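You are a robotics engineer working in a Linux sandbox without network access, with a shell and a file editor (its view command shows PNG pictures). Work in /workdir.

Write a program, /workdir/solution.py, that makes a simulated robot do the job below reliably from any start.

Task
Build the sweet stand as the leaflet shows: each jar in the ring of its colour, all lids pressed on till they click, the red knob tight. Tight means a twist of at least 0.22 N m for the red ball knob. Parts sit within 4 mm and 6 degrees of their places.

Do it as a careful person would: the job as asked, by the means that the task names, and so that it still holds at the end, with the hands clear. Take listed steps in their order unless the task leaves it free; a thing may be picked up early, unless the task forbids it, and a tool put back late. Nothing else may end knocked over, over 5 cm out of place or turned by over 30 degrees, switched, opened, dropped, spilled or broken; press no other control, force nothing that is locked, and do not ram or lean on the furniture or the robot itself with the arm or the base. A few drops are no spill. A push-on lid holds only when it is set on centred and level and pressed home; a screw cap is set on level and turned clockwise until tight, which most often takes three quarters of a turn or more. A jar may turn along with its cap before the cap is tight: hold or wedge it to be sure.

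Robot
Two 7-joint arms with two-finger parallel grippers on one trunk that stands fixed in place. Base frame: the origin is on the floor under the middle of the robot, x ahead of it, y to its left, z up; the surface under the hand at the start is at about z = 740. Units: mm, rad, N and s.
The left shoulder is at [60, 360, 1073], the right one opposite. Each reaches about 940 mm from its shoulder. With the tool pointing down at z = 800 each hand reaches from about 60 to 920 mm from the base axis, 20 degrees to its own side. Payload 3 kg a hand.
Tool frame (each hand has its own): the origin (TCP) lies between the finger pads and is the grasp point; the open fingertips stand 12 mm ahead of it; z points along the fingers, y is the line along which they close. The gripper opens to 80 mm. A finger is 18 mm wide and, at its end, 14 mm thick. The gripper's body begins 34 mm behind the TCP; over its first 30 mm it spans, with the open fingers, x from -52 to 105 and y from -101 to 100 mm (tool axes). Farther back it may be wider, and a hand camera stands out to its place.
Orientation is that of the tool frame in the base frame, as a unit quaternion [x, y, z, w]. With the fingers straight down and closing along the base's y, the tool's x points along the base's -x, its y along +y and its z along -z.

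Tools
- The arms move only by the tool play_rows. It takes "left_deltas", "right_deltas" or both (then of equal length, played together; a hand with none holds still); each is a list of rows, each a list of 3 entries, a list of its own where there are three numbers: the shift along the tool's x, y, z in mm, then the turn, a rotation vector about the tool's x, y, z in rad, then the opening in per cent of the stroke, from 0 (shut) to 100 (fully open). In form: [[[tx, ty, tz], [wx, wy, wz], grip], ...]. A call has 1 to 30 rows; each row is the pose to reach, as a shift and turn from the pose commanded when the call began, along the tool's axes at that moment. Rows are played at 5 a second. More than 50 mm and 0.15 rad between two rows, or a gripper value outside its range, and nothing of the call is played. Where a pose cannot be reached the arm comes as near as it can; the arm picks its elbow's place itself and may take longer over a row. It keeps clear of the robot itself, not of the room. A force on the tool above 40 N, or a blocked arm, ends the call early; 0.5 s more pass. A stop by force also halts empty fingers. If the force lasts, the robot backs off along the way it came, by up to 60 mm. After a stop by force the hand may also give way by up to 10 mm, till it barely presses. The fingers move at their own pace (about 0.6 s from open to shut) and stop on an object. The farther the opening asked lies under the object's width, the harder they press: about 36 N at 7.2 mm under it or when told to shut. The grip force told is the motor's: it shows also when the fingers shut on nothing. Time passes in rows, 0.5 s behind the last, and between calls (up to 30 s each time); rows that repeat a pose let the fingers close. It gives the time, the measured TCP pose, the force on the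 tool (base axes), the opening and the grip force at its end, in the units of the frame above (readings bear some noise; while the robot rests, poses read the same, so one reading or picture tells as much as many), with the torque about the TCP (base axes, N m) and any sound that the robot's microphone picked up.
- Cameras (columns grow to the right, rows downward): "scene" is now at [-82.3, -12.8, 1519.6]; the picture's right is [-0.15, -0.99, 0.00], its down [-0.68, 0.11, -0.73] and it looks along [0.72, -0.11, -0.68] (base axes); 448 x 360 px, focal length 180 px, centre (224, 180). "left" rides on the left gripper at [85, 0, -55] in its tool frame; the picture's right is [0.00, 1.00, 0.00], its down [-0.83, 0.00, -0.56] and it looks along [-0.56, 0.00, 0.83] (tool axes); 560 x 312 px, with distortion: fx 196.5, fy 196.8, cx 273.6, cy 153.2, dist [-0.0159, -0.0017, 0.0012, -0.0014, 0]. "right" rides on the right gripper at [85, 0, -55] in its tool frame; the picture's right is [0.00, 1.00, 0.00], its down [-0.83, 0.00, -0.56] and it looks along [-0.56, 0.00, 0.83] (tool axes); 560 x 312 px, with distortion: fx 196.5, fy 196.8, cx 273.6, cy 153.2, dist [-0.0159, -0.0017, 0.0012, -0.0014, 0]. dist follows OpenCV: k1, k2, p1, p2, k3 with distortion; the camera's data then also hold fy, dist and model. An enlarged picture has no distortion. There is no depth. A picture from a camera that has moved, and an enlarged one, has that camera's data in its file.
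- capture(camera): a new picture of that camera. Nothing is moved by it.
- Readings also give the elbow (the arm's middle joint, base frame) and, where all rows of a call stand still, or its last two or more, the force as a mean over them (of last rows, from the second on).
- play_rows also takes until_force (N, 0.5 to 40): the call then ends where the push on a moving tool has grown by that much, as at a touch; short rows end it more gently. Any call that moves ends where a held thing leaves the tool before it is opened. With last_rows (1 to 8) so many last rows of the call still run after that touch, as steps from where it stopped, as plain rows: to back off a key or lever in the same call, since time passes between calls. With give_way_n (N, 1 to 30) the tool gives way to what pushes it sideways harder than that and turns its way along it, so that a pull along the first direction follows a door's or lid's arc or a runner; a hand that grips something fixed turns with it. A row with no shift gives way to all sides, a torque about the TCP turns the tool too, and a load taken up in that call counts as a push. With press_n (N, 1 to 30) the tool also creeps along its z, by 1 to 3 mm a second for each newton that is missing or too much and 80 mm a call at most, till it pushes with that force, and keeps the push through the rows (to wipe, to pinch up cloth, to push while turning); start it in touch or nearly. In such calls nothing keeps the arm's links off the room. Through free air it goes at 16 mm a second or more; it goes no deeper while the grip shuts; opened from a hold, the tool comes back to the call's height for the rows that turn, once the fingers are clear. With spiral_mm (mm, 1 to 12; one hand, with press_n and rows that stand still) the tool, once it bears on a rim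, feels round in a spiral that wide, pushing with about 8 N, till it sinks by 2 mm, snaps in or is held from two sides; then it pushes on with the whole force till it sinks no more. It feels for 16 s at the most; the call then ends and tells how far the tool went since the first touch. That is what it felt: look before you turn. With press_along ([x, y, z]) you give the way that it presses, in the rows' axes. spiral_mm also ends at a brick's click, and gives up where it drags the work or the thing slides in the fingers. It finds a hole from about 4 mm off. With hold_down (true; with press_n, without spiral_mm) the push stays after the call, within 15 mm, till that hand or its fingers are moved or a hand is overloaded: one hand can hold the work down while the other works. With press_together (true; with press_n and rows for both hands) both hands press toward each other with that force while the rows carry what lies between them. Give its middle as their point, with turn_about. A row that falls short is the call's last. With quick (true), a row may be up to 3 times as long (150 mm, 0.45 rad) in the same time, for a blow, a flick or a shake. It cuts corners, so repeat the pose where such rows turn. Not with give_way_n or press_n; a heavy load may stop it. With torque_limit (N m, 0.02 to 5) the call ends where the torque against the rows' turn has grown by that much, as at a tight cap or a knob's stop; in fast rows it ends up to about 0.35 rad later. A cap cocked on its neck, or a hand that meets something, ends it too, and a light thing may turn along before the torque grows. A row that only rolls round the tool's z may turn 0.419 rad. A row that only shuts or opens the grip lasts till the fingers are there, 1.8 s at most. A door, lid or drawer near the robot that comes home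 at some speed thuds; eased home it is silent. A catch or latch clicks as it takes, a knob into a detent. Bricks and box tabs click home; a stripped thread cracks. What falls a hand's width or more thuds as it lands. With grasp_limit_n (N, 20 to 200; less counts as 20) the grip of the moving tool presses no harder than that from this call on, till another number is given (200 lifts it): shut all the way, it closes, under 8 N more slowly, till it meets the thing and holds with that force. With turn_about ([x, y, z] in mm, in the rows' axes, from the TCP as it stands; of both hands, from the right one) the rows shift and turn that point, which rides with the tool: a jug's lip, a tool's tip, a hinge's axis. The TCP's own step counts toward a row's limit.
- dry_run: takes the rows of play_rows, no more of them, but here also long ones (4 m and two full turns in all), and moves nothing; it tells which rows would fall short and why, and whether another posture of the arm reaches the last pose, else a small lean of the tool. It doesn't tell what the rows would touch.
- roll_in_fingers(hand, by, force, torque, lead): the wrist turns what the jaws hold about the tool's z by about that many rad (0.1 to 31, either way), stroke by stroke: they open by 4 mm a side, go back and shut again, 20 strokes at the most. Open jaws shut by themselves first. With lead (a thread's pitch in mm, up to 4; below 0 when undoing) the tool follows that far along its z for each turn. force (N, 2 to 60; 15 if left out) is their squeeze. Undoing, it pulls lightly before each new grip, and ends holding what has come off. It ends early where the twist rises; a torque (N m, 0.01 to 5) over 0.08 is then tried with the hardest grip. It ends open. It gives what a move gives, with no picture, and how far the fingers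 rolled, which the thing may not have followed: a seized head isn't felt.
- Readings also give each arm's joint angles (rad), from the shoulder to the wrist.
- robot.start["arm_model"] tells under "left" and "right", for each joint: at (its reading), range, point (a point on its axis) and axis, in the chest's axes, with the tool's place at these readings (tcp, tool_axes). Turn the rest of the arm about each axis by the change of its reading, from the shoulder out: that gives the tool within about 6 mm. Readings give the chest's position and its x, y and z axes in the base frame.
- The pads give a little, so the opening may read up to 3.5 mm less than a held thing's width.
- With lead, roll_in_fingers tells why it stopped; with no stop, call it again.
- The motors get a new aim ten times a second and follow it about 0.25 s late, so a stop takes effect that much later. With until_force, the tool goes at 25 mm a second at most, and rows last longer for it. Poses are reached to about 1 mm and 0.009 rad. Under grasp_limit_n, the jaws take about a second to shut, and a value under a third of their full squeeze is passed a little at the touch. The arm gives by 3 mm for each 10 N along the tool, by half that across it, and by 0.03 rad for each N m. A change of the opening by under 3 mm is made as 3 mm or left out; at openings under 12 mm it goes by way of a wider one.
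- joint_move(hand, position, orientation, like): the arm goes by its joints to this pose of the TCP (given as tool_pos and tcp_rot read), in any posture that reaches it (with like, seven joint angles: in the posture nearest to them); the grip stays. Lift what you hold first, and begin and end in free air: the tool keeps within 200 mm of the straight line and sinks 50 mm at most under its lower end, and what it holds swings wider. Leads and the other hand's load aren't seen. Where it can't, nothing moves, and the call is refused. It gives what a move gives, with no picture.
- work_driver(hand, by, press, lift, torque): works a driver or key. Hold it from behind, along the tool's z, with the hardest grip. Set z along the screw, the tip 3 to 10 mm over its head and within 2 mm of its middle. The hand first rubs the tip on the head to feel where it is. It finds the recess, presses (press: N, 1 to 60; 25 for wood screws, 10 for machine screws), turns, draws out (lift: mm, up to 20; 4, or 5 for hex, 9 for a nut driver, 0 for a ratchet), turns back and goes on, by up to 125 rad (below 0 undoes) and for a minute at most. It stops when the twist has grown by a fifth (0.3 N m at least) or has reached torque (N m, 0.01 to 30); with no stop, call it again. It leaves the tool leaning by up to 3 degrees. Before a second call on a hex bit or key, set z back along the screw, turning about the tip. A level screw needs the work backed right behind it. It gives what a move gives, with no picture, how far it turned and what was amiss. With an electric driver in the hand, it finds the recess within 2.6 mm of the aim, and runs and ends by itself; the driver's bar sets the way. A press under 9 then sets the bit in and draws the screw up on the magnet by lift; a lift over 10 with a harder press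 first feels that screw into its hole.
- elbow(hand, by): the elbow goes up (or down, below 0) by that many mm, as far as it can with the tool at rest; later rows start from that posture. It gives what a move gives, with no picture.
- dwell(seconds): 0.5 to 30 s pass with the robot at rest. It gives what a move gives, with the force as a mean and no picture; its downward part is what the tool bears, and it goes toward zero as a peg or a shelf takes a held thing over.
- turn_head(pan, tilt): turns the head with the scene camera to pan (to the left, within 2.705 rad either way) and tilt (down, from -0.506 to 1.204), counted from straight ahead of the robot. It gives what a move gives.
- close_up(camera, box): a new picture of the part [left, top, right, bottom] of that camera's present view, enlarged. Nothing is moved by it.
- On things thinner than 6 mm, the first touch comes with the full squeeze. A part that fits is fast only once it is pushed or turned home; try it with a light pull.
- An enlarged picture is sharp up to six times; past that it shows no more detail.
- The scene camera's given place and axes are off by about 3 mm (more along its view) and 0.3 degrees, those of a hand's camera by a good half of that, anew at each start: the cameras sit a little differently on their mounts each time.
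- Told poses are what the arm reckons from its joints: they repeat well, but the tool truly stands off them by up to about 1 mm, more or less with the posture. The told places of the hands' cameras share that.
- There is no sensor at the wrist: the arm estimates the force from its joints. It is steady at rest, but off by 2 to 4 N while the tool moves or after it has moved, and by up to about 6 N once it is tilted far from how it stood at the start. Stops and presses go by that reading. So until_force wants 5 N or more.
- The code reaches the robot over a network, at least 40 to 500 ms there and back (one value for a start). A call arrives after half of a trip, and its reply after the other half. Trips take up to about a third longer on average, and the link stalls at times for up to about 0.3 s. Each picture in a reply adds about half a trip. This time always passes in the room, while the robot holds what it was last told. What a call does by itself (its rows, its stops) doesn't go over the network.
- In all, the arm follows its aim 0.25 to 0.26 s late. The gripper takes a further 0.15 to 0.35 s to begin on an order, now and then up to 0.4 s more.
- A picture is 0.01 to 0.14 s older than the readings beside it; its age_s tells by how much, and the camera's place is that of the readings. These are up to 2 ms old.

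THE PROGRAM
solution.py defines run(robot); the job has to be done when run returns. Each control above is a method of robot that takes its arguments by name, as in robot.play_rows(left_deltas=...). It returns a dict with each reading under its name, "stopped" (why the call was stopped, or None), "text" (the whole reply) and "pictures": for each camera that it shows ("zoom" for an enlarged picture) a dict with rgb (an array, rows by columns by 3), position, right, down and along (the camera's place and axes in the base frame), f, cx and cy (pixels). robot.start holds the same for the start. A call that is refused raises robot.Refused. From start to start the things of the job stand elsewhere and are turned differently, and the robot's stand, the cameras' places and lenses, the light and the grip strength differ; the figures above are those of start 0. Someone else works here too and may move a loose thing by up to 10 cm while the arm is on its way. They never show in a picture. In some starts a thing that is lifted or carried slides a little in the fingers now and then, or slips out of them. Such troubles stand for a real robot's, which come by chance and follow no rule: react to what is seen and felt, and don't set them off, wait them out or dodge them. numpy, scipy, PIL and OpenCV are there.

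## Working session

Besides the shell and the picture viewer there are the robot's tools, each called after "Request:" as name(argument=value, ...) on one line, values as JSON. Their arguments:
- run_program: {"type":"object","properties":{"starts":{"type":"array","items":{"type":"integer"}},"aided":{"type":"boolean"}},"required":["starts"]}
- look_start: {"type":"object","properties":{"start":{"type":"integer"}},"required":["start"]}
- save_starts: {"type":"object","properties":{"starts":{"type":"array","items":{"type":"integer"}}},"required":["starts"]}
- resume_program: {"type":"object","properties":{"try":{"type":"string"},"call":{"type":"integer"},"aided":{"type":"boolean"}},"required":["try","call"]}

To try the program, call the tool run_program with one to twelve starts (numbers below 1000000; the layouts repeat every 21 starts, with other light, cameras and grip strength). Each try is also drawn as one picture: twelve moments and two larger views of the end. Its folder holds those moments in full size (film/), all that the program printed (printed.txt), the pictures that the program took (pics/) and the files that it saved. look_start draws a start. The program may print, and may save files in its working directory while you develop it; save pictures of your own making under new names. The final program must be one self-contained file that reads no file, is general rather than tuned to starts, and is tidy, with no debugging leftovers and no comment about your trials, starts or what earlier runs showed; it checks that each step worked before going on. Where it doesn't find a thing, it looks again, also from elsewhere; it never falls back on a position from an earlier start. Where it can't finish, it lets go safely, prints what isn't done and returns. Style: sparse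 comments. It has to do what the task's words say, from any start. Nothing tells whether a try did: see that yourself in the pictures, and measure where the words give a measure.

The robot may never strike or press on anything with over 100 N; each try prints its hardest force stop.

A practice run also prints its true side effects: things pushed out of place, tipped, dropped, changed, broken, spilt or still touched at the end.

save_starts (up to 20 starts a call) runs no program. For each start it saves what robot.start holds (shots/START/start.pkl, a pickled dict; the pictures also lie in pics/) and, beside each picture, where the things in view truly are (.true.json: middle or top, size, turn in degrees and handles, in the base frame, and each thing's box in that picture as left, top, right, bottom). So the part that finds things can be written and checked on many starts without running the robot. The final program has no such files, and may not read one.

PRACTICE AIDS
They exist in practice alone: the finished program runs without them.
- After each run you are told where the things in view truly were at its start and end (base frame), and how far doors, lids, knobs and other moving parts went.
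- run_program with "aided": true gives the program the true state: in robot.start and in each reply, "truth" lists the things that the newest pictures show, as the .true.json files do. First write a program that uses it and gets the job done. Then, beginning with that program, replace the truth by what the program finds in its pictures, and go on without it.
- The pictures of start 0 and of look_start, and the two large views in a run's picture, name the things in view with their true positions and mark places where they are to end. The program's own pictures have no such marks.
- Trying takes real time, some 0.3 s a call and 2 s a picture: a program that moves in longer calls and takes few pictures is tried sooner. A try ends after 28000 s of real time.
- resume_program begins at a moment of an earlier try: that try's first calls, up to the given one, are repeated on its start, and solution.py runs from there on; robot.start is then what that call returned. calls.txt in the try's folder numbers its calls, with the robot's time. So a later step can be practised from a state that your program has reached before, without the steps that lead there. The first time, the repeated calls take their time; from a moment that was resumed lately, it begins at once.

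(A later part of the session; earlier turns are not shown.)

```bash
cd /workdir; cat src/e_survey.py; sed -n 1,330p src/f_job.py
```

```text
class TopView:
    """Pictures from above, laid on level planes over the table."""
    STEP = 2.0
    CELLS = np.stack(np.meshgrid(np.arange(440, 1000, STEP), np.arange(-760, 440, STEP), indexing='ij'), -1)

    def __init__(self, views):
        self.views = views
        self.room = np.full(self.CELLS.shape[:2], np.inf)

    def layers(self, z):
        cells = np.dstack([self.CELLS, np.full(self.CELLS.shape[:2], z)])
        for view in self.views:
            pixels = view.project(cells)
            yield view.sample(view.tones, pixels), view.sample(view.free, pixels) > 0.9

    @staticmethod
    def slope(image, blur):
        down, right = np.gradient(cv2.GaussianBlur(image.astype(np.float32), (0, 0), blur))
        return down + 1j * right

    def offsets(self, reach):
        steps = self.STEP * np.arange(-int(reach / self.STEP), int(reach / self.STEP) + 1)
        return np.add.outer(steps, 1j * steps)

    def at(self, image, cells):
        return image[tuple(((cells - self.CELLS[0, 0]) / self.STEP).astype(int).T)]

    def ridge(self, distance):
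        return np.maximum(0, 1 - abs(distance) / self.STEP)

    def edges(self, z, mix, blur, power):
        """Directions of the edges at a height, as complex numbers; with power 2 it does not matter which side is brighter."""
        total, count = 0, 0.7
        for tones, seen in self.layers(z):
            slope = self.slope(tones @ mix, blur)
            total, count = total + seen * (-slope / (abs(slope) + 0.025)) ** power, count + seen
        return total / count

    def circles(self, z, radii, mix, blur=0.7, power=1):
        """How well level circles are outlined around each cell; a negative radius is a hole."""
        offset, kernel = self.offsets(max(radii) + 4), 0
        for r in radii:
            rim = self.ridge(abs(offset) - abs(r))
            kernel = kernel + rim / rim.sum() * (-np.sign(r) * np.exp(-1j * np.angle(offset))) ** power
        return fftconvolve(self.edges(z, mix, blur, power), kernel / len(radii), 'same').real

    def bars(self, z, length, radius):
        """How well a lying tube is outlined around each cell."""
        edges, best = self.edges(z, LIGHT, 0.6, 2), -1
        for turn in np.exp(1j * np.arange(0, np.pi, 10 / length)):
            offset = self.offsets(length / 2 + 6) / turn
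            along, across = abs(offset.real) - length / 2, abs(offset.imag) - radius
            kernel = 2 * self.ridge(along) * (across < 0) - self.ridge(across) * (along < 0)
            best = np.maximum(best, fftconvolve(edges, kernel / abs(kernel).sum() / turn ** 2, 'same').real)
        return best

    def sweets(self, z):
        """How lumpy and of what colour each cell is."""
        lumps, colour, count = 0, 0, 1e-6
        for tones, seen in self.layers(z):
            slope = self.slope(tones @ LIGHT, 0.5)
            slope = seen * slope / (abs(slope) + 0.06)
            energy, a, b = (cv2.GaussianBlur(m, (0, 0), 3) for m in (abs(slope) ** 2, (slope ** 2).real, (slope ** 2).imag))
            lumps, count = lumps + seen * np.log(energy - np.hypot(a, b) + 0.01), count + seen
            colour = colour + seen[..., None] * (tones - tones.mean(2, keepdims=True))
        lumps = np.exp((lumps + 0.3 * np.log(0.01)) / (count + 0.3))
        return cv2.GaussianBlur(lumps, (0, 0), 5), cv2.GaussianBlur(colour / count[..., None], (0, 0), 4)

    def trays(self):
        """The two blue trays, the left one first; none unless both are seen."""
        blue, count = 0, 1e-6
        for tones, seen in self.layers(TABLE + 10):
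            blue, count = blue + seen * (tones[..., 2] - tones[..., 0] > 0.25), count + seen
        yaws, covers = np.arange(-9, 9.1, 1.5) * DEG, []
        for yaw in yaws:
            offset = self.offsets(200) * np.exp(-1j * yaw)
            inside = (abs(offset.real) < TRAY_SIZE[0] / 2) & (abs(offset.imag) < TRAY_SIZE[1] / 2)
            covers.append(fftconvolve(blue / count, inside / inside.sum(), 'same'))
        trays = []
        for side in (1, -1):
            cover = np.array(covers) * (side * (self.CELLS[..., 1] + 170) > 150)
            k, i, j = np.unravel_index(cover.argmax(), cover.shape)
            if cover.max() > 0.2:
                trays.append(Tray(self.CELLS[i, j], yaws[k]))
        return trays if len(trays) == 2 else []

    def likeness(self, part, level):
        """How much each cell looks like the middle of this part, standing or fallen on a level."""
        if part.kind is JAR:
            lumps, colours = self.sweets(level + 42)
            return 2 * lumps * np.exp(-(norm(colours - COLOURS[part.colour]) / 0.4) ** 2)
        if part.kind in (LONG, SHORT):
            return np.maximum(self.bars(level + 10, part.height, 10), self.circles(level + part.height, [10, -5.5], LIGHT, 0.5))
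        if part.kind is KNOB:
            return self.circles(level + 19, [17], tone('red'), 1)
        if part.kind is LID:
            return np.maximum(self.circles(level + 10, [25], LIGHT, power=2), self.circles(level + 23, [23], LIGHT, power=2))
        return self.circles(level + TIER_PLATE, [part.radius], LIGHT, power=2)

    def claim(self, score, radius, least):
        """The best cell that no other part takes up, if it is good enough."""
        score = np.where(self.room > radius - 4, score, -1)
        if score.max() < least:
            return None
        cell = self.CELLS.reshape(-1, 2)[score.argmax()]
        self.keep_off(cell, radius)
        return cell

    def keep_off(self, pos, radius):
        self.room = np.minimum(self.room, norm(self.CELLS - pos[:2]) - radius)

    def find(self, parts, trays):
        """Fits for those of the parts that are seen standing on the table or the trays."""
        lumps, colours = self.sweets(TABLE + 55)
        detectors = {
            BASE: lambda: (self.circles(TABLE + PLATE, [112], LIGHT, power=2), 0.3),
            TIER: lambda: (self.circles(TABLE + 8, [86], LIGHT), 0.48),
            LONG: lambda: (self.circles(TABLE + 127, [10, -5.5], LIGHT, 0.5), 0.43),
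            SHORT: lambda: (self.circles(TABLE + 62, [10, -5.5], LIGHT, 0.5), 0.45),
            LID: lambda: (self.circles(TABLE + 14, [25.5], LIGHT) - lumps / 2, 0.44),
            KNOB: lambda: (self.circles(TABLE + 24, [17], tone('red'), 1) - lumps, 0.35)}
        found = {}
        for kind, detector in detectors.items():
            wanted = [part for part in parts if part.kind is kind]
            if wanted:
                score, least = detector()
                found.update({part: self.claim(score, part.radius, least) for part in wanted})
        jars = [part for part in parts if part.kind is JAR]
        lumps[(self.CELLS[..., 0] > 900) & (self.CELLS[..., 1] < -200)] = 0
        cells = [cell for cell in (self.claim(lumps, 24, 0.18) for _ in jars) if cell is not None]
        if cells:
            misfit = norm(self.at(colours, cells)[:, None] - [COLOURS[jar.colour] for jar in jars])
            found.update({jars[j]: cells[i] for i, j in zip(*linear_sum_assignment(misfit ** 2)) if misfit[i, j] < 0.4})
        return {part: self.refine(part, cell, trays) for part, cell in found.items() if cell is not None}

    def refine(self, part, cell, trays):
        pos = np.append(cell, TABLE if part.kind is BASE else floor_at(cell, trays))
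        if part.kind not in (BASE, TIER):
            span = 8 if part.kind is JAR else 4
            return match(self.views, part.outline, pos, np.eye(3), [X, Y], (span, span))
        turns = rot_z(np.arange(0, 360, 3) * DEG)
        merit = [sum(view.agreement(*edges[1:]).sum() for view in self.views
                     for edges in [view.edges(part.outline, pos, R, ())] if len(edges[0])) for R in turns]
        return match(self.views, part.outline, pos, turns[np.argmax(merit)], [X, Y, TURN], (4, 4, 4))


HOVER = 90.0
SIDESTEPS = [np.zeros(3)] + [polar(r, a + turn, 0) for r, turn in ((1.6, 0), (2.8, 30), (3.2, 0)) for a in range(0, 360, 60)]
LOOKOUTS = {'left': [(660, 330, 180), (820, 230, 180), (660, 120, 180), (810, 30, 170)],
            'right': [(660, -560, 180), (820, -440, 180), (660, -310, 180), (800, -130, -170), (640, -50, -170)]}
PARKING = {'left': (430, 300, 1080), 'right': (430, -480, 1080)}
TWIST, THREAD_PITCH = 0.38, 1.25
EASY_REACH = 920.0


class Plan(NamedTuple):
    grasp: Grasp
    height: float  # of the pads over the foot
    take: Stance
    put: Stance
    cost: float


class Scene:
    """Knows where the parts are, and looks for them."""

    def __init__(self, robot):
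        self.robot = robot
        self.left, self.right = self.arms = Arm(robot, 'left'), Arm(robot, 'right')
        self.base, self.rod = Part('base', BASE), Part('rod', ROD)
        self.tier, self.knob = Part('upper tier', TIER), Part('knob', KNOB)
        self.long, self.short = Part('long sleeve', LONG), Part('short sleeve', SHORT)
        self.jars = {colour: Part(colour + ' jar', JAR, colour) for colour in COLOURS}
        self.lids = [Part('lid', LID) for _ in COLOURS]
        self.parts = [self.base, self.rod, self.tier, self.long, self.short, self.knob, *self.jars.values(), *self.lids]
        self.trays, self.obstacles, self.overviews = [], {}, []
        self.rng = np.random.default_rng(0)

    def known(self, *skip):
        return [part for part in self.parts if part.pos is not None and part not in skip]

    def cylinders(self, *skip):
        return [cylinder for part in self.known(*skip) for cylinder in part.cylinders()]

    def space(self, arm, *skip):
        other = self.left if arm is self.right else self.right
        unseen = [] if self.base.on_stand else [(760, -170, 110, TABLE, 1015), (780, 150, 200, TABLE, 875)]
        return Space(self.cylinders(arm.held, *skip) + [*self.obstacles.values()] + unseen + other.cylinders(), self.trays)

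    def go(self, arm, poses):
        """Goes to the easiest of these poses of the tool; tells whether there was one within reach."""
        space = self.space(arm)
        postures = np.vstack([arm.postures(p, R) for p, R in poses])
        if not len(postures):
            return False
        cost = arm.strain(postures, space) + 0.05 * norm(postures - arm.q)
        for i in cost.argsort()[:200]:
            if np.isfinite(cost[i]) and arm.gaps(postures[i], space)[0] > 10:
                arm.travel(postures[i], space)
                return True
        return False

    def park(self, arm):
        if not arm.parked:
            arm.parked = self.go(arm, [(np.array(PARKING[arm.side]), attitude(yaw * DEG, 0.0)) for yaw in (-30, 0, 30)])

    def call_on(self, arm):
        self.park(self.left if arm is self.right else self.right)

    def picture(self, arm, box):
        return self.robot.close_up(camera=arm.side, box=[int(round(edge)) for edge in box])['pictures']['zoom']

    def calibrate(self, arm):
        """Finds how the camera sits on the hand, from the pads of the open fingers."""
        arm.jaws(80)
        mount, share = mount_from(self.picture(arm, (134, 156, 414, 312)))
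        if share > 0.5:
            arm.mount = mount

    def look(self, arm, points, margin):
        """An enlarged view of these points and a margin round them, with the fingers masked."""
        d = (np.array(points) - arm.p - arm.R @ CAMERA) @ arm.R @ CAMERA_AXES
        depth = np.maximum(d[:, 2:], 40)
        pixels, pad = PICTURE / 2 - [6, 3] + FOCAL * d[:, :2] / depth, FOCAL * margin / depth
        low, high = np.maximum((pixels - pad).min(0), 0), np.minimum((pixels + pad).max(0), PICTURE)
        size = PICTURE * np.clip(max(*((high - low) / PICTURE), FOCAL / depth.min() / 3.8), 0.2, 1)
        corner = np.clip((low + high - size) / 2, 0, PICTURE - size)
        view = View(self.picture(arm, np.r_[corner, corner + size]), arm.mount)
        view.cover_hand(arm.opening)
        return view

    def inspect(self, arm, point, height=150.0, margin=50, aside=polar(28, 180, 0)):
        """A view of the point from a height over it and a little aside."""
        self.call_on(arm)
        for height in (height, height + 60, height + 120):
            eye = point + aside + height * UP
            turns = attitude(YAWS[::4], np.arctan2(-aside @ rot_z(YAWS[::4]), height)[:, 0] - 19 * DEG)
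            if self.go(arm, [(eye - R @ CAMERA, R) for R in turns]):
                return self.look(arm, [point], margin)
        raise Trouble('no place to look from')

    def move_stand(self, pos, R):
        if not self.base.on_stand:
            self.base.pos = self.rod.pos = pos
            self.base.on_stand = self.rod.on_stand = True
        origin, turn = self.base.pos, R @ self.base.R.T
        for part in self.parts:
            if part.on_stand:
                part.pos, part.R = pos + turn @ (part.pos - origin), turn @ part.R

    def locate(self, part, view, span):
        """Measures where a part stands; one that is hidden from this view keeps its place."""
        fit = part.fit([view], span, self.cylinders(part))
        if fit.points and fit.share < max(0.25, 0.45 - 0.07 * part.misses):
            part.misses += 1
            part.astray = (part.on_stand or part.misses > 1) and part.kind not in (BASE, ROD)
            raise Trouble(f'the {part.name} is not where it was')
        if part is self.base:
            self.move_stand(fit.pos, fit.R)
        else:
            part.pos, part.R = fit.pos, fit.R

    def overview(self, spread):
        views = []
        for arm in self.arms:
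            self.call_on(arm)
            for x, y, yaw in LOOKOUTS[arm.side]:
                R = attitude(yaw * DEG, -24 * DEG)
                eye = np.r_[[x, y] + self.rng.uniform(-spread, spread, 2), 1180]
                if self.go(arm, [(eye - R @ CAMERA, R)]):
                    views.append(View(self.picture(arm, (82, 0, 466, 214)), arm.mount))
        return views

    def survey(self):
        """Finds the trays, the base and the parts beside it from above; new and moved ones anywhere on the table."""
        for part in self.known():
            part.astray |= part.lies()
        parts = [part for part in self.parts if part is self.base or not (part.on_stand or part.astray or part is self.rod)]
        for spread in (15 * self.base.on_stand, 40, 40):
            self.overviews = self.overview(spread)
            top = TopView(self.overviews)
            self.trays = self.trays or top.trays()
            if not self.trays:
                continue
            parts = [part for part in parts if part.pos is None or part.fit(top.views, 3, self.cylinders(part)).share < 0.5]
            for part in self.known(*parts):
                if not part.astray and (part is self.base or not part.on_stand):
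                    top.keep_off(part.pos, part.radius)
            for part, fit in top.find(parts, self.trays).items():
                parts.remove(part)
                if part is not self.base:
                    part.pos, part.R = fit.pos, fit.R
                    part.astray = fit.share < 0.38 or part is self.knob and part.misses > 0
                elif not part.on_stand or norm(fit.pos - part.pos) > 4:
                    self.move_stand(fit.pos, fit.R)
                if part.kind in (LONG, SHORT):
                    self.obstacles.setdefault('peg of the ' + part.name, (*part.pos[:2], 6, TABLE, TABLE + 35))
            if all(part.pos is not None for part in parts):
                break
        if not self.base.on_stand:
            raise Trouble('the trays and the base are not found')
        for part in parts:
            part.astray = part is not self.base

    def levels(self, part, xy):
        """Heights at which a fallen part may lie about here."""
        under = [other for other in self.known(part) if other.radius > 20 and not other.lies()
                 and norm(xy - other.pos[:2]) < other.radius + 15]
        tops = [other.pos[2] + max(top for r, _, top in other.kind.shape if r > 20) - 4 for other in under]
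        covered = any(norm(xy - other.pos[:2]) < other.radius - 15 for other in under)
        return np.unique(np.round(tops + ([] if covered else [floor_at(xy, self.trays)])))

    def has_room(self, part, middle):
        solid = [cylinder for cylinder in self.cylinders(part) if cylinder[2] > 9]
        twins = [other for other in self.known(part) if other.kind is part.kind]
        return gap_to(solid, middle[None], 0) > -3 and all(norm(middle - twin.middle()) > 14 for twin in twins)

    def hints(self, part, views, levels):
        """Places in these views that look like the part and are not taken, as cell and level, the likeliest first."""
        found = []
        for level in levels:
            top = TopView(views)
            likeness = top.likeness(part, level)
            for plate in {self.base, self.tier} & {*self.known(part)} if part.kind is LID else ():
                for colour in LOWER if plate is self.base else UPPER:
                    top.keep_off(plate.ring(colour), 5)
            for _ in range(20):
                cell = top.claim(likeness, 14, 0.15)
                if cell is None:
                    break
                for z in self.levels(part, cell):
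                    if abs(z - level) < 5 and self.has_room(part, np.r_[cell, z + min(part.radius, part.height / 2)]):
                        found.append((top.at(likeness, cell), cell, z))
        return [entry[1:] for entry in sorted(found, key=lambda entry: -entry[0])]

    def seek(self, part, place):
        """The best fit for the part in close views round a place."""
        near_seat = part.seat is not None and norm((place - part.seat)[:2]) < 60
        middle = np.r_[place[:2], part.seat[2] if near_seat else TABLE] + min(part.height / 2, 40) * UP
        arm, views = self.left if place[1] > 50 else self.right, []
        for azimuth in (180, 70, -70, 130, -130):
            if len(views) < 3:
                with suppress(Trouble):
                    views.append(self.inspect(arm, middle, 230, 75 + part.radius, polar(70, azimuth, 0)))
        blockers, R = np.array([c for c in self.cylinders(part) if norm(c[:2] - place[:2]) < 150 + c[2]]), rot_z(heading(part.R))
        best, most = Fit(place, R, 0.0), 0
        if len(views) < 2:
            return best
        tiles = [place[:2] + 30 * np.array([i, j]) for i in range(-3, 4) for j in range(-3, 4) if np.hypot(i, j) < 3.1]
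        levels = {level for xy in tiles for level in self.levels(part, xy)}
        rounds = [[(part.seat, R, 6)]] if near_seat else []
        rounds += [[(*pose, 10) for pose in part.rests(*hint)] for hint in self.hints(part, views, levels)[:4]]
        rounds += [[(np.r_[xy, level], R, 16) for xy in tiles for level in self.levels(part, xy)]]
        for guesses in rounds:
            fits = [part.fit_resting(views, *guess, blockers) for guess in guesses]
            fits = [fit for fit in fits if fit.points > 70 and self.has_room(part, part.middle(fit))]
            for rough in sorted(fits, key=lambda fit: -fit.evidence())[:4]:
                fit = part.fit_freely(views, rough.pos, rough.R, blockers)
                if fit.evidence() + rough.evidence() / 2 > most:
                    best, most = fit, fit.evidence() + rough.evidence() / 2
            if best.share > part.kind.proof + 0.1:
                break
        return best

    def places_to_look(self, part):
        if part.pos is not None:
            yield part.middle()
        hints = self.hints(part, self.overviews, (TABLE + 2, TABLE + PLATE + 4))
        on_table = [np.r_[cell, level] for cell, level in hints if cell[0] > self.trays[0].middle[0] - 215]
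        yield from on_table[:3]

    def search(self, part):
        """Looks closely for a part round its last place, then wherever the overview shows something like it."""
        part.astray = False
        for place in self.places_to_look(part):
            fit = self.seek(part, place)
            if fit.share > part.kind.proof:
                part.pos, part.R = fit.pos, fit.R if tilt(fit.R) > 3 * DEG else rot_z(heading(fit.R))
                floor = floor_at(part.pos, self.trays)
                if tilt(part.R) == 0 and part.pos[2] < floor + 8:
                    part.pos[2] = floor
                offset = part.middle() - self.base.pos
                part.on_stand = offset[2] > PLATE + 6 and norm(offset[:2]) < self.base.radius
                return
        print(f'the {part.name} is not found')
        if not part.fitted:
            part.pos, part.on_stand = None, False


class Handling(Scene):
    """Takes parts, carries them and puts them down."""

    def takes(self, arm, part, *skip):
        """A function of a grasp and a pitch against the part's axis: each yaw's cost and stance for taking the part."""
        space, axis = self.space(arm, part, *skip), part.R[:, 2] @ rot_z(YAWS)
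        skew = np.minimum(abs(axis[:, 1]), 0.99)
        rise = part.kind.rise if part.on_stand else HOVER

        @cache
        def options(grasp, pitch):
            awkward = (skew / (grasp.slop if part.lies() else 0.2)) ** 2
            passes = (grasp.width + 18 * skew) / np.sqrt(1 - skew ** 2) < grasp.opening - 6
            lean = np.where(passes & (awkward < 2.5 + part.misses), np.arctan2(axis[:, 0], axis[:, 2]), np.nan)
            costs, stances = arm.approaches(part.grip_point(grasp.level(pitch)), pitch - lean, grasp.opening, rise, space)
            costs += awkward
            return np.where(costs > 2.5 + part.misses, np.inf, costs), stances

        return options

    def puts(self, arm, part, goal, rise, support=None, slant=0.0):
        """The same for putting the part at goal; one that stays lying is to have its top toward the robot."""
        space = self.space(arm, part, support)

        @cache
        def options(grasp, pitch):
            axis = rot_y(np.sign(pitch) * slant)[:, 2]
            pads = goal + rot_z(YAWS) @ (part.foot_over(0 * UP, axis) + grasp.level(pitch) * axis)
            pads[:, 2] = np.maximum(pads[:, 2], goal[2] + 12.5)
            costs, stances = arm.approaches(pads, pitch - np.sign(pitch) * slant, grasp.width + 10, rise, space)
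            if part.lies() and slant == tilt(part.R) and not arm.held:
                costs += np.where(np.sign(pitch) * np.cos(YAWS) < -0.9, 0, np.inf)
            return costs, stances

        return options

    def plan(self, part, holds, takes, puts):
        """The best of these ways to hold the part, or None."""
        best, least = None, np.inf
        turn = round(wrap(heading(self.base.R) - heading(part.R)) / (YAWS[1] - YAWS[0]))
        for dislike, grasp, pitch in holds:
            if least < 0.3 + dislike or np.isinf(takes(grasp, pitch)[0].min()):
                continue
            (take, take_stances), (put, put_stances) = takes(grasp, pitch), puts(grasp, pitch)
            i = take.argmin()
            j = (put + [0.05 * norm(stance.posture - take_stances[i].posture) if stance else 0 for stance in put_stances]).argmin()
            if part.kind is TIER:
                i = (take + np.roll(put, -turn)).argmin()
                j = (i + turn) % len(YAWS)
            if take[i] + put[j] + dislike < least:
                least = take[i] + put[j] + dislike
                best = Plan(grasp, grasp.level(pitch), take_stances[i], put_stances[j], least)
        return best

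    def come_over(self, arm, stance):
        arm.travel(stance.posture, self.space(arm))
        arm.way_out = arm.p[2]

    def reach_round(self, arm, part, stance, height, opening):
        """Brings the open fingers round the part at a height over its foot, looking at it on the way."""
        planned, steep = Fit(part.pos, part.R, 1.0), stance.R[2, 0] > -0.7
        self.call_on(arm)
        arm.jaws(opening)
        if not steep:
            self.locate(part, self.inspect(arm, part.pos + part.height * part.R[:, 2]), 10)
        self.come_over(arm, stance)
        for attempt in range(4):
            before, span = part.pos, 5 if attempt else 10
            view = self.look(arm, [part.pos, part.pos + part.height * part.R[:, 2]], part.radius + span)
            self.locate(part, view, span if steep else 2)
            if norm(part.pos - planned.pos) > 12 or norm(part.R[:, 2] - planned.R[:, 2]) > 8 * DEG:
                raise Trouble(f'the {part.name} has shifted')
            pads, top = part.grip_point(height), max(cylinder[4] for cylinder in part.cylinders())
            goal = pads - stance.R @ PAD + arm.p - view.p
            arm.jump(goal + (top + 16 - pads[2]) * UP, stance.R)
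            if attempt and norm(part.pos - before) < 2.5:
                break
        arm.slide(goal - arm.p, 4, until_force=9)
        if norm(goal - arm.p) > 3:
            part.astray = True
            raise Trouble(f'the fingers met something at the {part.name}')
        return goal + stance.R @ PAD

    def take(self, arm, part, plan):
        """Takes the part and carries it over its goal."""
```

```bash
cd /workdir; sed -n 331,730p src/f_job.py; cat src/z_log.py src/z_drop.py
```

```text
        grasp, height, take, put, _ = plan
        pads = self.reach_round(arm, part, take, height, grasp.opening)
        axes = arm.R.T @ part.R
        axes = Rotation.align_vectors([axes[:, 2] * [1, 0, 1]], [axes[:, 2]])[0].as_matrix() @ axes
        foot = arm.R.T @ (pads - arm.p) * [1, 0, 1] + axes @ part.R.T @ (part.pos - part.grip_point(height))
        arm.jaws(0)
        if abs(arm.opening - grasp.width) > 2.5:
            part.astray = part.on_stand
            raise Trouble(f'the {part.name} is not in the fingers')
        arm.hold(part, foot, axes)
        part.on_stand, arm.heard = False, ''
        arm.back_out()
        self.come_over(arm, put)

    def check_hold(self, arm, view):
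        """Measures how the held part sits in the fingers, in which it may have slid; tells whether it was seen."""
        part, pos, R = arm.held, view.p + view.R @ arm.foot, view.R @ arm.axes
        across, best = view.R[:, 1], None
        swing = turn_about(view.p + view.R @ PAD - pos, across)
        motions = [np.r_[np.cross(across, UP), 0, 0, 0], Z, swing, np.r_[across, 0, 0, 0], TURN][:4 + (part.kind is TIER)]
        for slid in np.arange(0, arm.slack(), 4):
            spans = (3, 3, min(2 + slid / 3, 6), 0.7, 2)[:len(motions)]
            fit = match([view], part.outline, pos - slid * UP, R, motions, spans, self.cylinders(part))
            if best is None or fit.share > max(best.share + 0.1, 0.55):
                best = fit
            if best.share > 0.72:
                break
        if best.share > 0.5:
            arm.hold(part, view.R.T @ (best.pos - view.p), view.R.T @ best.R)
            part.pos = best.pos
        return best.share > 0.5

    def levelled(self, arm, R):
        """These tool axes, turned so that the held part stands upright, and the tier in line with the base."""
        lean = np.cross(R @ arm.axes[:, 2], UP) @ R[:, 1]
        R = R @ rot_y(lean) if 1.2 * DEG < abs(lean) < 30 * DEG else R
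        turn = wrap(heading(self.base.R) - heading(R @ arm.axes))
        return rot_z(turn) @ R if arm.held is self.tier and abs(turn) < 12 * DEG else R

    def sink(self, arm, z, step=1.2, force=6):
        """Lowers the held part till its foot is at z or it touches; tells how far above z it is."""
        for _ in range(8):
            drop = arm.foot_pos()[2] - z
            if drop < 1 or arm.slide(-min(drop, 30 * step) * UP, step, until_force=force)['stopped'] or drop <= 30 * step:
                break
        return arm.foot_pos()[2] - z

    def look_at_hold(self, arm):
        foot = arm.foot_pos()
        return self.check_hold(arm, self.look(arm, [foot - 10 * UP, foot + arm.held.height * UP], arm.held.radius + 12))

    def rests_within(self, arm, z, slack):
        """Whether the held part's foot is less than slack over z; it may have slid down to there."""
        if arm.foot_pos()[2] > z + slack:
            self.look_at_hold(arm)
        return arm.foot_pos()[2] <= z + slack

    def line_up(self, R, mark, span, seat, height, depth=0):
        """Brings the held part's foot to a height over seat(), which follows the mark as it is seen."""
        arm, part = self.right, self.right.held
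        for span in (span, 3):
            foot = arm.foot_pos()
            view = self.look(arm, [foot + part.height * UP, foot, seat() - depth * UP], part.radius + span + 8)
            self.check_hold(arm, view)
            if mark:
                self.locate(mark, view, span)
            R = self.levelled(arm, R)
            arm.jump(arm.p + seat() + height * UP - view.p - R @ arm.R.T @ view.R @ arm.foot, R)
        return R

    def enter(self, arm, R, z, slack):
        """Lowers the held part to z; where it catches higher than slack, tries again a little to the side."""
        start = arm.foot_pos()
        for sidestep in SIDESTEPS:
            if sidestep.any():
                arm.slide((start[2] - arm.foot_pos()[2]) * UP)
                arm.jump(start + sidestep - R @ arm.foot, R)
            self.sink(arm, z)
            if self.rests_within(arm, z, slack):
                return
        raise Trouble(f'the {arm.held.name} does not go in')

    def release(self, arm, pos, on_stand=True):
        part = arm.held
        part.pos, part.R, part.on_stand = pos, part.R if part.lies() else rot_z(heading(part.R)), on_stand
        arm.hold(None)
        arm.jaws(arm.opening + 10)

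    def free_spots(self, radius, *skip):
        """Places on and between the trays where a part may stay for a while, the handiest first."""
        left, right = self.trays
        between = Tray((left.middle + right.middle) / 2, 0.0)
        others = np.array(self.cylinders(*skip) + [*self.obstacles.values()])
        spots = []
        for xy in TopView.CELLS[::10, ::10].reshape(-1, 2):
            depths = np.array([tray.depth(xy) for tray in (left, right, between)])
            room = min(*abs(depths[:2]) + 10, depths.max() + 10, *norm(others[:, :2] - xy) - others[:, 2])
            if room > radius + 22:
                spots.append((norm(xy - (600, -40)) - 3 * min(room - radius, 60), np.r_[xy, floor_at(xy, self.trays)]))
        chosen = []
        for _, spot in sorted(spots, key=lambda entry: entry[0]):
            if all(norm(spot - other) > 45 for other in chosen):
                chosen.append(spot)
        return chosen[:12]

    def set_down(self, arm, spot, R):
        part = arm.held
        doubt = 0 if self.look_at_hold(arm) else min(arm.slack(), 15)
        R = self.levelled(arm, R)
        foot = part.foot_over(spot, R @ arm.axes[:, 2])
        arm.jump(foot + (18 + doubt) * UP - R @ arm.foot, R)
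        self.sink(arm, foot[2] - 12)
        if not self.rests_within(arm, foot[2], 9 + doubt):
            self.obstacles['touched'] = (*spot[:2], 30, TABLE, arm.foot_pos()[2])
            raise Trouble(f'no room for the {part.name}')
        self.release(arm, np.r_[arm.foot_pos()[:2], foot[2]], on_stand=False)
        arm.back_out()

    def put_aside(self, arm):
        part = arm.held
        pitch = np.arctan2(-arm.axes[0, 2], -arm.axes[2, 2])
        grasp = Grasp((PAD - arm.foot) @ arm.axes[:, 2], arm.opening, arm.opening)
        turn = wrap(heading(self.base.R) - heading(attitude(YAWS, pitch + 0 * YAWS) @ arm.axes))
        slant = tilt(part.R) if abs(pitch) > 65 * DEG else 0.0
        for spot in self.free_spots(part.span(slant), part):
            costs, stances = self.puts(arm, part, spot, HOVER, slant=slant)(grasp, pitch)
            i = (costs + (part is self.tier) * 3 * turn ** 2).argmin()
            if np.isfinite(costs[i]):
                self.come_over(arm, stances[i])
                return self.set_down(arm, spot, stances[i].R)
        raise Trouble(f'no place to put the {part.name} down')

    def arms_for(self, part):
        return self.arms if part.pos[1] > -150 else [self.right]

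    def relay(self, part, slant, suits=None):
        """Puts the part at a slant on the first free spot that suits; tells whether an arm had a way."""
        for arm in self.arms:
            self.park(arm)
        holds, takes = part.relay_holds(slant), {arm: self.takes(arm, part) for arm in self.arms_for(part)}
        takes = {arm: takes[arm] for arm in takes if any(np.isfinite(takes[arm](*hold[1:])[0].min()) for hold in holds)}
        for spot in filter(suits or np.any, self.free_spots(part.span(slant), part) if takes else []):
            plans = {arm: self.plan(part, holds, takes[arm], self.puts(arm, part, spot, HOVER, slant=slant)) for arm in takes}
            if any(plans.values()):
                arm, lay = min(filter(plans.get, plans), key=lambda arm: plans[arm].cost), part.lies()
                self.take(arm, part, plans[arm])
                self.set_down(arm, spot, plans[arm].put.R)
                if lay:
                    self.search(part)
                return True
        return False

    def move_closer(self, part, puts):
        """Brings the part a step nearer to standing where the right arm can take it for fitting."""
        def handy(spot):
            twin = Part(part.name, part.kind)
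            twin.pos, twin.R = spot, self.base.R
            return self.plan(twin, part.fitting_holds(), self.takes(self.right, twin, part), puts)

        if not part.lies():
            return self.relay(part, 0.0, handy)
        for turning, slant in enumerate(part.next_slants()):
            for _ in range(2 if part.kind in (LONG, SHORT) else 1):
                if not slant and self.relay(part, slant, handy) or self.relay(part, slant):
                    part.turned_round += turning
                    return True
                if part.kind in (LONG, SHORT):
                    part.reverse()
        return False

    def clear_way(self, part):
        """Moves one of the loose parts that bar the best way to this one."""
        loose = [other for other in self.known(part) if not other.on_stand and other is not self.tier]
        ways = []
        for arm in self.arms_for(part):
            takes = self.takes(arm, part, *loose)
            for dislike, grasp, pitch in part.relay_holds(part.next_slants()[-1]):
                for cost, stance in zip(*takes(grasp, pitch)):
                    if np.isfinite(cost):
                        balls = arm.sweep(stance, grasp.opening, part.kind.rise if part.on_stand else HOVER)
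                        barring = [other for other in loose if gap_to(other.cylinders(), *balls) < 12]
                        ways.append((dislike + cost + 1.5 * len(barring), barring, balls))
        _, barring, balls = min(ways, key=lambda way: way[0], default=(0, [], None))
        for other in barring:
            def suits(spot):
                return gap_to([(*spot[:2], other.radius, TABLE, spot[2] + other.height)], *balls) > 25

            if self.relay(other, other.righted(), suits):
                return True
        return False

    def draw_in(self, part):
        """Moves a part closer that stands at the end of the arms' reach, while the stand does not yet bar the way."""
        for _ in range(5):
            if part.pos is None or min(norm(part.middle() - arm.kin.shoulder) for arm in self.arms) < EASY_REACH:
                return
            if not self.relay(part, part.righted()) and not self.clear_way(part):
                return

    def fetch(self, candidates, seat, support=None):
        """Carries the first of these parts that the right arm can fit over seat, and gives the tool's axes there."""
        for _ in range(8):
            candidates = [part for part in candidates if part.pos is not None]
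            if not candidates:
                raise Trouble('a part is missing')
            self.call_on(self.right)
            puts = {part: self.puts(self.right, part, seat, part.kind.rise, support) for part in candidates}
            for part in candidates:
                plan = not part.lies() and self.plan(part, part.fitting_holds(), self.takes(self.right, part), puts[part])
                if plan:
                    part.seat = seat
                    self.take(self.right, part, plan)
                    return plan.put.R
            if not any(map(self.move_closer, candidates, puts.values())) and not any(map(self.clear_way, candidates)):
                break
        for part in candidates:
            part.misses += 1
        raise Trouble(f'no way to fetch the {candidates[0].name}')

    def free_hands(self):
        for arm in self.arms:
            if arm.held:
                arm.stay()
                arm.back_out()
                self.put_aside(arm)
            elif arm.grip == 0:
                arm.jaws(arm.opening + 12)
            arm.back_out()


class Job(Handling):
    """The steps of the leaflet. Each may be begun again after a setback."""

    def seat_jar(self, jar):
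        arm, plate = self.right, self.base if jar.colour in LOWER else self.tier

        def seat():
            return plate.ring(jar.colour)

        if not (jar.on_stand and jar.stands_at(seat())):
            R = self.line_up(self.fetch([jar], seat()), plate, 10, seat, RING_HEIGHT + 6)
            self.enter(arm, R, seat()[2] - 4, 8)
            self.release(arm, seat())
            arm.back_out()
            self.locate(jar, self.look(arm, [jar.pos, jar.pos + 40 * UP], 36), 3)
        jar.pos, jar.R, jar.fitted = np.r_[jar.pos[:2], seat()[2]], np.eye(3), True

    def close_jar(self, jar):
        arm = self.right

        def seat():
            return jar.pos + LID_SEAT * UP

        if any(lid.fitted and norm(lid.pos - seat()) < 15 for lid in self.lids):
            return
        lids = [lid for lid in self.lids if not lid.fitted and lid.pos is not None]
        lids.sort(key=lambda lid: -norm(lid.pos - arm.kin.shoulder))
        fallen = [lid for lid in lids if (lid.on_stand or lid.lies()) and lid.misses < 2]
        R = self.line_up(self.fetch(fallen or lids, seat(), jar), jar, 3, seat, 15, LID_SEAT - 15)
        self.enter(arm, R, seat()[2] - 4, 9)
        for force in (20, 26, 30):
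            if 'snap' not in arm.heard:
                arm.stay(8, press_n=force, press_along=(-arm.R[2]).tolist())
        if 'snap' not in arm.heard:
            arm.slide(-4 * UP, 0.3, until_force=9)
        if 'snap' not in arm.heard:
            raise Trouble(f'no click from the lid of the {jar.name}')
        arm.slide(0.25 * max(0, arm.force[2]) * UP)
        arm.held.fitted = True
        self.release(arm, seat())
        arm.back_out()

    def place(self, part):
        return self.rod.pos + STACK[part.kind] * UP

    def over_rod(self, part):
        """Fetches the part and lines it up just over the rod's tip."""
        mark = {SHORT: self.rod, KNOB: self.short}.get(part.kind)

        def tip():
            return np.r_[(mark or self.rod).pos[:2], TABLE + ROD_TOP]

        if not mark and not part.on_stand:
            self.locate(self.rod, self.inspect(self.right, tip()), 5)
        return self.line_up(self.fetch([part], self.place(part)), mark, 4, tip, 6, 25 if mark else 0)

    def in_place(self, part):
        turned = abs(wrap(heading(part.R) - heading(self.base.R))) if part is self.tier else 0
        return part.on_stand and part.stands_at(self.place(part)) and turned < 3.5 * DEG

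    def thread(self, part):
        arm, level = self.right, self.place(part)[2]
        if not self.in_place(part):
            self.enter(arm, self.over_rod(part), TABLE + ROD_TOP - 22, 3)
            self.sink(arm, level + 16, 4, 12)
            if self.sink(arm, level - 10) < 4 or not self.rests_within(arm, level, 14):
                raise Trouble(f'the {part.name} does not come to rest at its height')
            self.release(arm, self.place(part))
            arm.back_out()
            self.locate(part, self.inspect(arm, part.pos + part.height * UP, 1140 - level - part.height, 25 + part.radius), 3)
            if not self.in_place(part):
                raise Trouble(f'the {part.name} is off its place')
        part.pos, part.fitted = np.r_[part.pos[:2], level], True

    def start_knob(self, knob):
        """Turns the knob onto its thread, till it holds against a light pull."""
        if knob.fitted:
            return
        arm = self.right
        self.over_rod(knob)
        start, tip = arm.foot_pos(), TABLE + ROD_TOP
        for sidestep in SIDESTEPS[:1] + SIDESTEPS[7:13]:
            arm.roll(-1.2 - arm.q[6])
            arm.jump(start + sidestep - arm.R @ arm.foot, arm.R)
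            if self.sink(arm, tip - 7) > 2:
                arm.roll(2.8, press_n=5)
                low = arm.p[2]
                for _ in range(2):
                    arm.slide(6 * UP, 0.4, until_force=7)
                if arm.p[2] < low + 2:
                    knob.fitted = True
                    self.release(arm, np.r_[self.rod.pos[:2], tip - 2])
                    return arm.back_out()
            arm.slide((start[2] - arm.foot_pos()[2]) * UP)
        raise Trouble('the knob does not take the thread')

    def tighten(self, knob):
        arm, grasp = self.right, KNOB.grasps[0]
        costs, stances = self.puts(arm, knob, knob.pos, KNOB.rise)(grasp, 0.0)
        if np.isinf(costs.min()):
            raise Trouble('the knob is out of reach')
        self.reach_round(arm, knob, stances[costs.argmin()], grasp.height + 4, grasp.opening)
        rolled, stops = 0, 0
        for _ in range(6):
            reply = arm.call(self.robot.roll_in_fingers, hand=arm.side, by=20, force=20, torque=TWIST, lead=THREAD_PITCH)
            rolled += reply['fingers rolled']
            stops = stops + 1 if 'rose to the torque' in reply['text'] else 0
            if stops >= (1 if rolled > 20 else 2):
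                knob.pos = self.place(knob)
                arm.jaws(grasp.opening)
                return arm.back_out()
        raise Trouble('the knob does not come tight')

    def recover(self):
        self.free_hands()
        self.survey()
        for part in self.parts:
            if part.astray:
                self.search(part)

    def build(self):
        """Works through the steps; tells what is left undone."""
        lower, upper = ([self.jars[colour] for colour in rings] for rings in (LOWER, UPPER))
        stages = [(self.seat_jar, lower[:3], 'in its ring'), (self.draw_in, [self.knob], 'within reach'),
                  (self.seat_jar, lower[3:], 'in its ring'), (self.close_jar, lower, 'closed'),
                  *[(self.thread, [part], 'on the rod') for part in (self.long, self.tier, self.short)],
                  (self.start_knob, [self.knob], 'on the rod'), (self.tighten, [self.knob], 'tight'),
                  (self.seat_jar, upper[:], 'in its ring'), (self.close_jar, upper, 'closed')]
        for arm in self.arms:
            self.calibrate(arm)
        setbacks, unsure = 0, True
        for step, parts, _ in stages:
            while parts and setbacks < 6:
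                try:
                    if unsure:
                        self.recover()
                    unsure = False
                    step(parts[0])
                    parts.pop(0)
                    setbacks = 0
                except Trouble as trouble:
                    print('setback:', trouble)
                    setbacks, unsure = setbacks + 1, True
                    if setbacks % 2 == 0:
                        parts.append(parts.pop(0))
        return [f'the {part.name} is not {state}' for _, parts, state in stages for part in parts]

    def withdraw(self):
        """Clears both hands; what cannot be put aside is lowered where it is."""
        try:
            self.free_hands()
        except Trouble:
            for arm in self.arms:
                if arm.held:
                    arm.way_out = arm.p[2]
                    self.sink(arm, TABLE - 10, 3, 8)
                    self.release(arm, arm.foot_pos(), on_stand=False)
            self.free_hands()
        for arm in self.arms:
            self.park(arm)


def run(robot):
    job = Job(robot)
    undone = job.build()
    try:
        job.withdraw()
    except Trouble as trouble:
        print('while withdrawing:', trouble)
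    print('Not done: ' + '; '.join(undone) if undone else 'The stand is built.')


import pickle, time, sys, traceback
np.set_printoptions(precision=1, suppress=True, linewidth=200)
LOG, ST = [], dict(n=0, truth=[], t=0.0)
OUT = open('log.txt', 'w')
_print = print
def say(*a): _print(*a, file=OUT, flush=True)
def print(*a): _print(f'[{ST["t"]:.0f}]', *a); say(f'[{ST["t"]:.0f}] >>>', *a)
_match, _read, _View, _call = match, Arm.read, View.__init__, Arm.call
def picture(self, arm, box):
    o = self.robot.close_up(camera=arm.side, box=[int(round(e)) for e in box]); ST['n'] += 1
    ST['truth'] = o.get('truth') or []; p = o['pictures']['zoom']
    if 'heard' in o['text']: say('    ! in picture', o['text'])
    LOG.append(dict(k='pic', n=ST['n'], side=arm.side, opening=arm.opening, p=arm.p, R=arm.R, truth=ST['truth'], mount=arm.mount, held=arm.held and arm.held.name, t=ST['t'],
                    cam={k: v for k, v in p.items() if k != 'rgb'}, by=[f.name for f in traceback.extract_stack()[-7:-1]]))
    return p
Scene.picture = picture
def vinit(self, p, m): _View(self, p, m); self.n = ST['n']
View.__init__ = vinit
def true_of(part, pos):
    key = {'base': 'stand base', 'rod': 'stand base', 'upper tier': 'upper tier', 'long sleeve': 'long', 'short sleeve': 'short', 'lid': 'jar lid', 'knob': 'knob'}.get(part, part.split()[0] + ' sweet')
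    c = [t for t in ST['truth'] if key in t['name']]
    if not c: return None
    P = lambda t: np.array([*t['centre'][:2], t['foot_top_z'][0]])
    t = min(c, key=lambda t: norm(P(t) - pos))
    return None if part == 'lid' and norm(P(t) - pos) > 30 else (P(t), t['yaw'] + 90, t['tilt'])
def match(views, outline, pos, R, motions, spans, blockers=()):
    out = _match(views, outline, pos, R, motions, spans, blockers)
    f = sys._getframe(1); by = f.f_code.co_name
    if by == 'fit': by = f.f_back.f_code.co_name
    if by in ('fit_resting', 'fit_freely'): return out
    name = outline.__self__.name if hasattr(outline, '__self__') else outline.__name__
    tr = true_of(name, out[0])
    LOG.append(dict(k='match', by=by, name=name, outline=outline.__name__, ns=[v.n for v in views], pos=pos, R=R, motions=motions, spans=spans, blockers=blockers if by != 'fit_freely' else (), out=tuple(out), true=tr))
    if by not in ('survey', '<listcomp>', 'fit_freely') and not (by == 'refine' and ST['n'] < 12) or by == 'fit_freely' and out[2] > 0.4:
        e = '' if tr is None else f'err {out[0] - tr[0]} prior {pos - tr[0]}' + (f' yaw {wrap(heading(out[1]) - tr[1] * DEG) / DEG:.1f}' if name in ('base', 'upper tier') else '') + (f' truetilt {tr[2]}' if tr[2] else '')
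        say(f'    #{views[0].n} {by} {name} share {out[2]:.2f}{"" if out[3] else " hidden"} moved {out[0] - pos} tilt {tilt(out[1]) / DEG:.1f} {e}')
    return out
def read(self, reply):
    ST['t'] = reply['time']
    x = [l for l in reply['text'].split('\n') if l.startswith('heard') or 'left the tool' in l or 'short' in l or 'limit' in l or 'rolled' in l or 'twist' in l or 'block' in l]
    if x: say('    !', ST['t'], x, reply[self.side + '_tool_pos'], reply[self.side + '_opening'], [f.name for f in traceback.extract_stack()[-7:-2]])
    st = reply.get('stopped')
    if st and "as much as was asked" not in st: say("    ! STOP", ST["t"], st, reply[self.side + '_tool_pos'], reply[self.side + '_wrist_force'], [f.name for f in traceback.extract_stack()[-7:-2]])
    if any('limit' in l or 'thud' in l or 'crack' in l for l in x): print(x)
    return _read(self, reply)
Arm.read = read
def call(self, tool, **k):
    try: return _call(self, tool, **k)
    except Refusal as e: say('    ! refused', e, self.p, self.q.tolist(), k); raise
Arm.call = call
def traced(cls, name, show):
    f = getattr(cls, name)
    def g(self, *a, **k):
        t = time.process_time(); r = f(self, *a, **k); say(f'  [{ST["t"]:.0f}] {name}', show(self, a, r), f'cpu {time.process_time() - t:.1f}'); return r
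    setattr(cls, name, g)
def yp(R): return round(np.arctan2(-R[2, 0], -R[2, 2]) / DEG), round(np.arctan2(-R[0, 1], R[1, 1]) / DEG)
traced(Handling, 'plan', lambda s, a, r: (a[0].name, a[0].pos.round().tolist(), r and (r[0].height, yp(r.take.R), yp(r.put.R))))
traced(Handling, 'relay', lambda s, a, r: (a[0].name, round(a[1] / DEG), r, a[0].pos))
traced(Handling, 'clear_way', lambda s, a, r: (a[0].name, r))
traced(Scene, 'seek', lambda s, a, r: (a[0].name, a[1], '->', r.pos, round(tilt(r.R) / DEG), round(r.share, 2), r.points))
traced(Handling, 'take', lambda s, a, r: (a[0].side, a[1].name, a[0].opening))
traced(Handling, 'sink', lambda s, a, r: f'{a[1]:.0f} {r:.1f} force {a[0].force}')
traced(Scene, 'survey', lambda s, a, r: [p.name for p in s.parts if p.pos is None or p.astray])
traced(Scene, 'search', lambda s, a, r: (a[0].name, a[0].pos, round(tilt(a[0].R) / DEG), a[0].pos is not None and true_of(a[0].name, a[0].pos)))
for n in ('seat_jar', 'close_jar', 'thread', 'start_knob', 'tighten'): traced(Job, n, lambda s, a, r: a[0].name + ' DONE')
_run = run
def run(robot):
    try: _run(robot)
    finally: pickle.dump(LOG, open('log.pkl', 'wb')); print('cpu', round(time.process_time()))

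DROP = dict(rng=None, at=None, done=set(), p=0.22)
def drop(arm):
    DROP['at'] = None; part = arm.held; say(f'[{ST["t"]:.0f}] INJECT drop', part.name, arm.side, part.pos)
    arm.held = None; arm.jaws(arm.opening + 16); arm.held = part; arm.grip = 0.0; arm.stay(5)
_take, _back, _swing = Handling.take, Arm.back_out, Arm.swing
def take(self, arm, part, plan):
    if DROP['rng'] is None: DROP['rng'] = np.random.default_rng(int(self.robot.start['pictures']['scene']['rgb'].sum()))
    g = DROP['rng']; DROP['at'] = None
    if part not in DROP['done'] and g.random() < DROP['p'] * (0.7 if part.kind is LID else 1 if part.kind is JAR else 1.5):
        DROP['at'] = ('lift', g.uniform(25, 90)) if g.random() < 0.55 else ('carry', g.uniform(0.05, 0.5)); DROP['done'].add(part)
    try: return _take(self, arm, part, plan)
    finally: DROP['at'] = None
def back_out(self):
    if self.held and DROP['at'] and DROP['at'][0] == 'lift':
        self.slide(DROP['at'][1] * UP, 10); drop(self)
    return _back(self)
def swing(self, q, halvings=2):
    if self.held and DROP['at'] and DROP['at'][0] == 'carry':
        f = DROP['at'][1]; DROP['at'] = None; _swing(self, self.q + f * (q - self.q)); drop(self)
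    return _swing(self, q, halvings)
Handling.take, Arm.back_out, Arm.swing = take, back_out, swing
```

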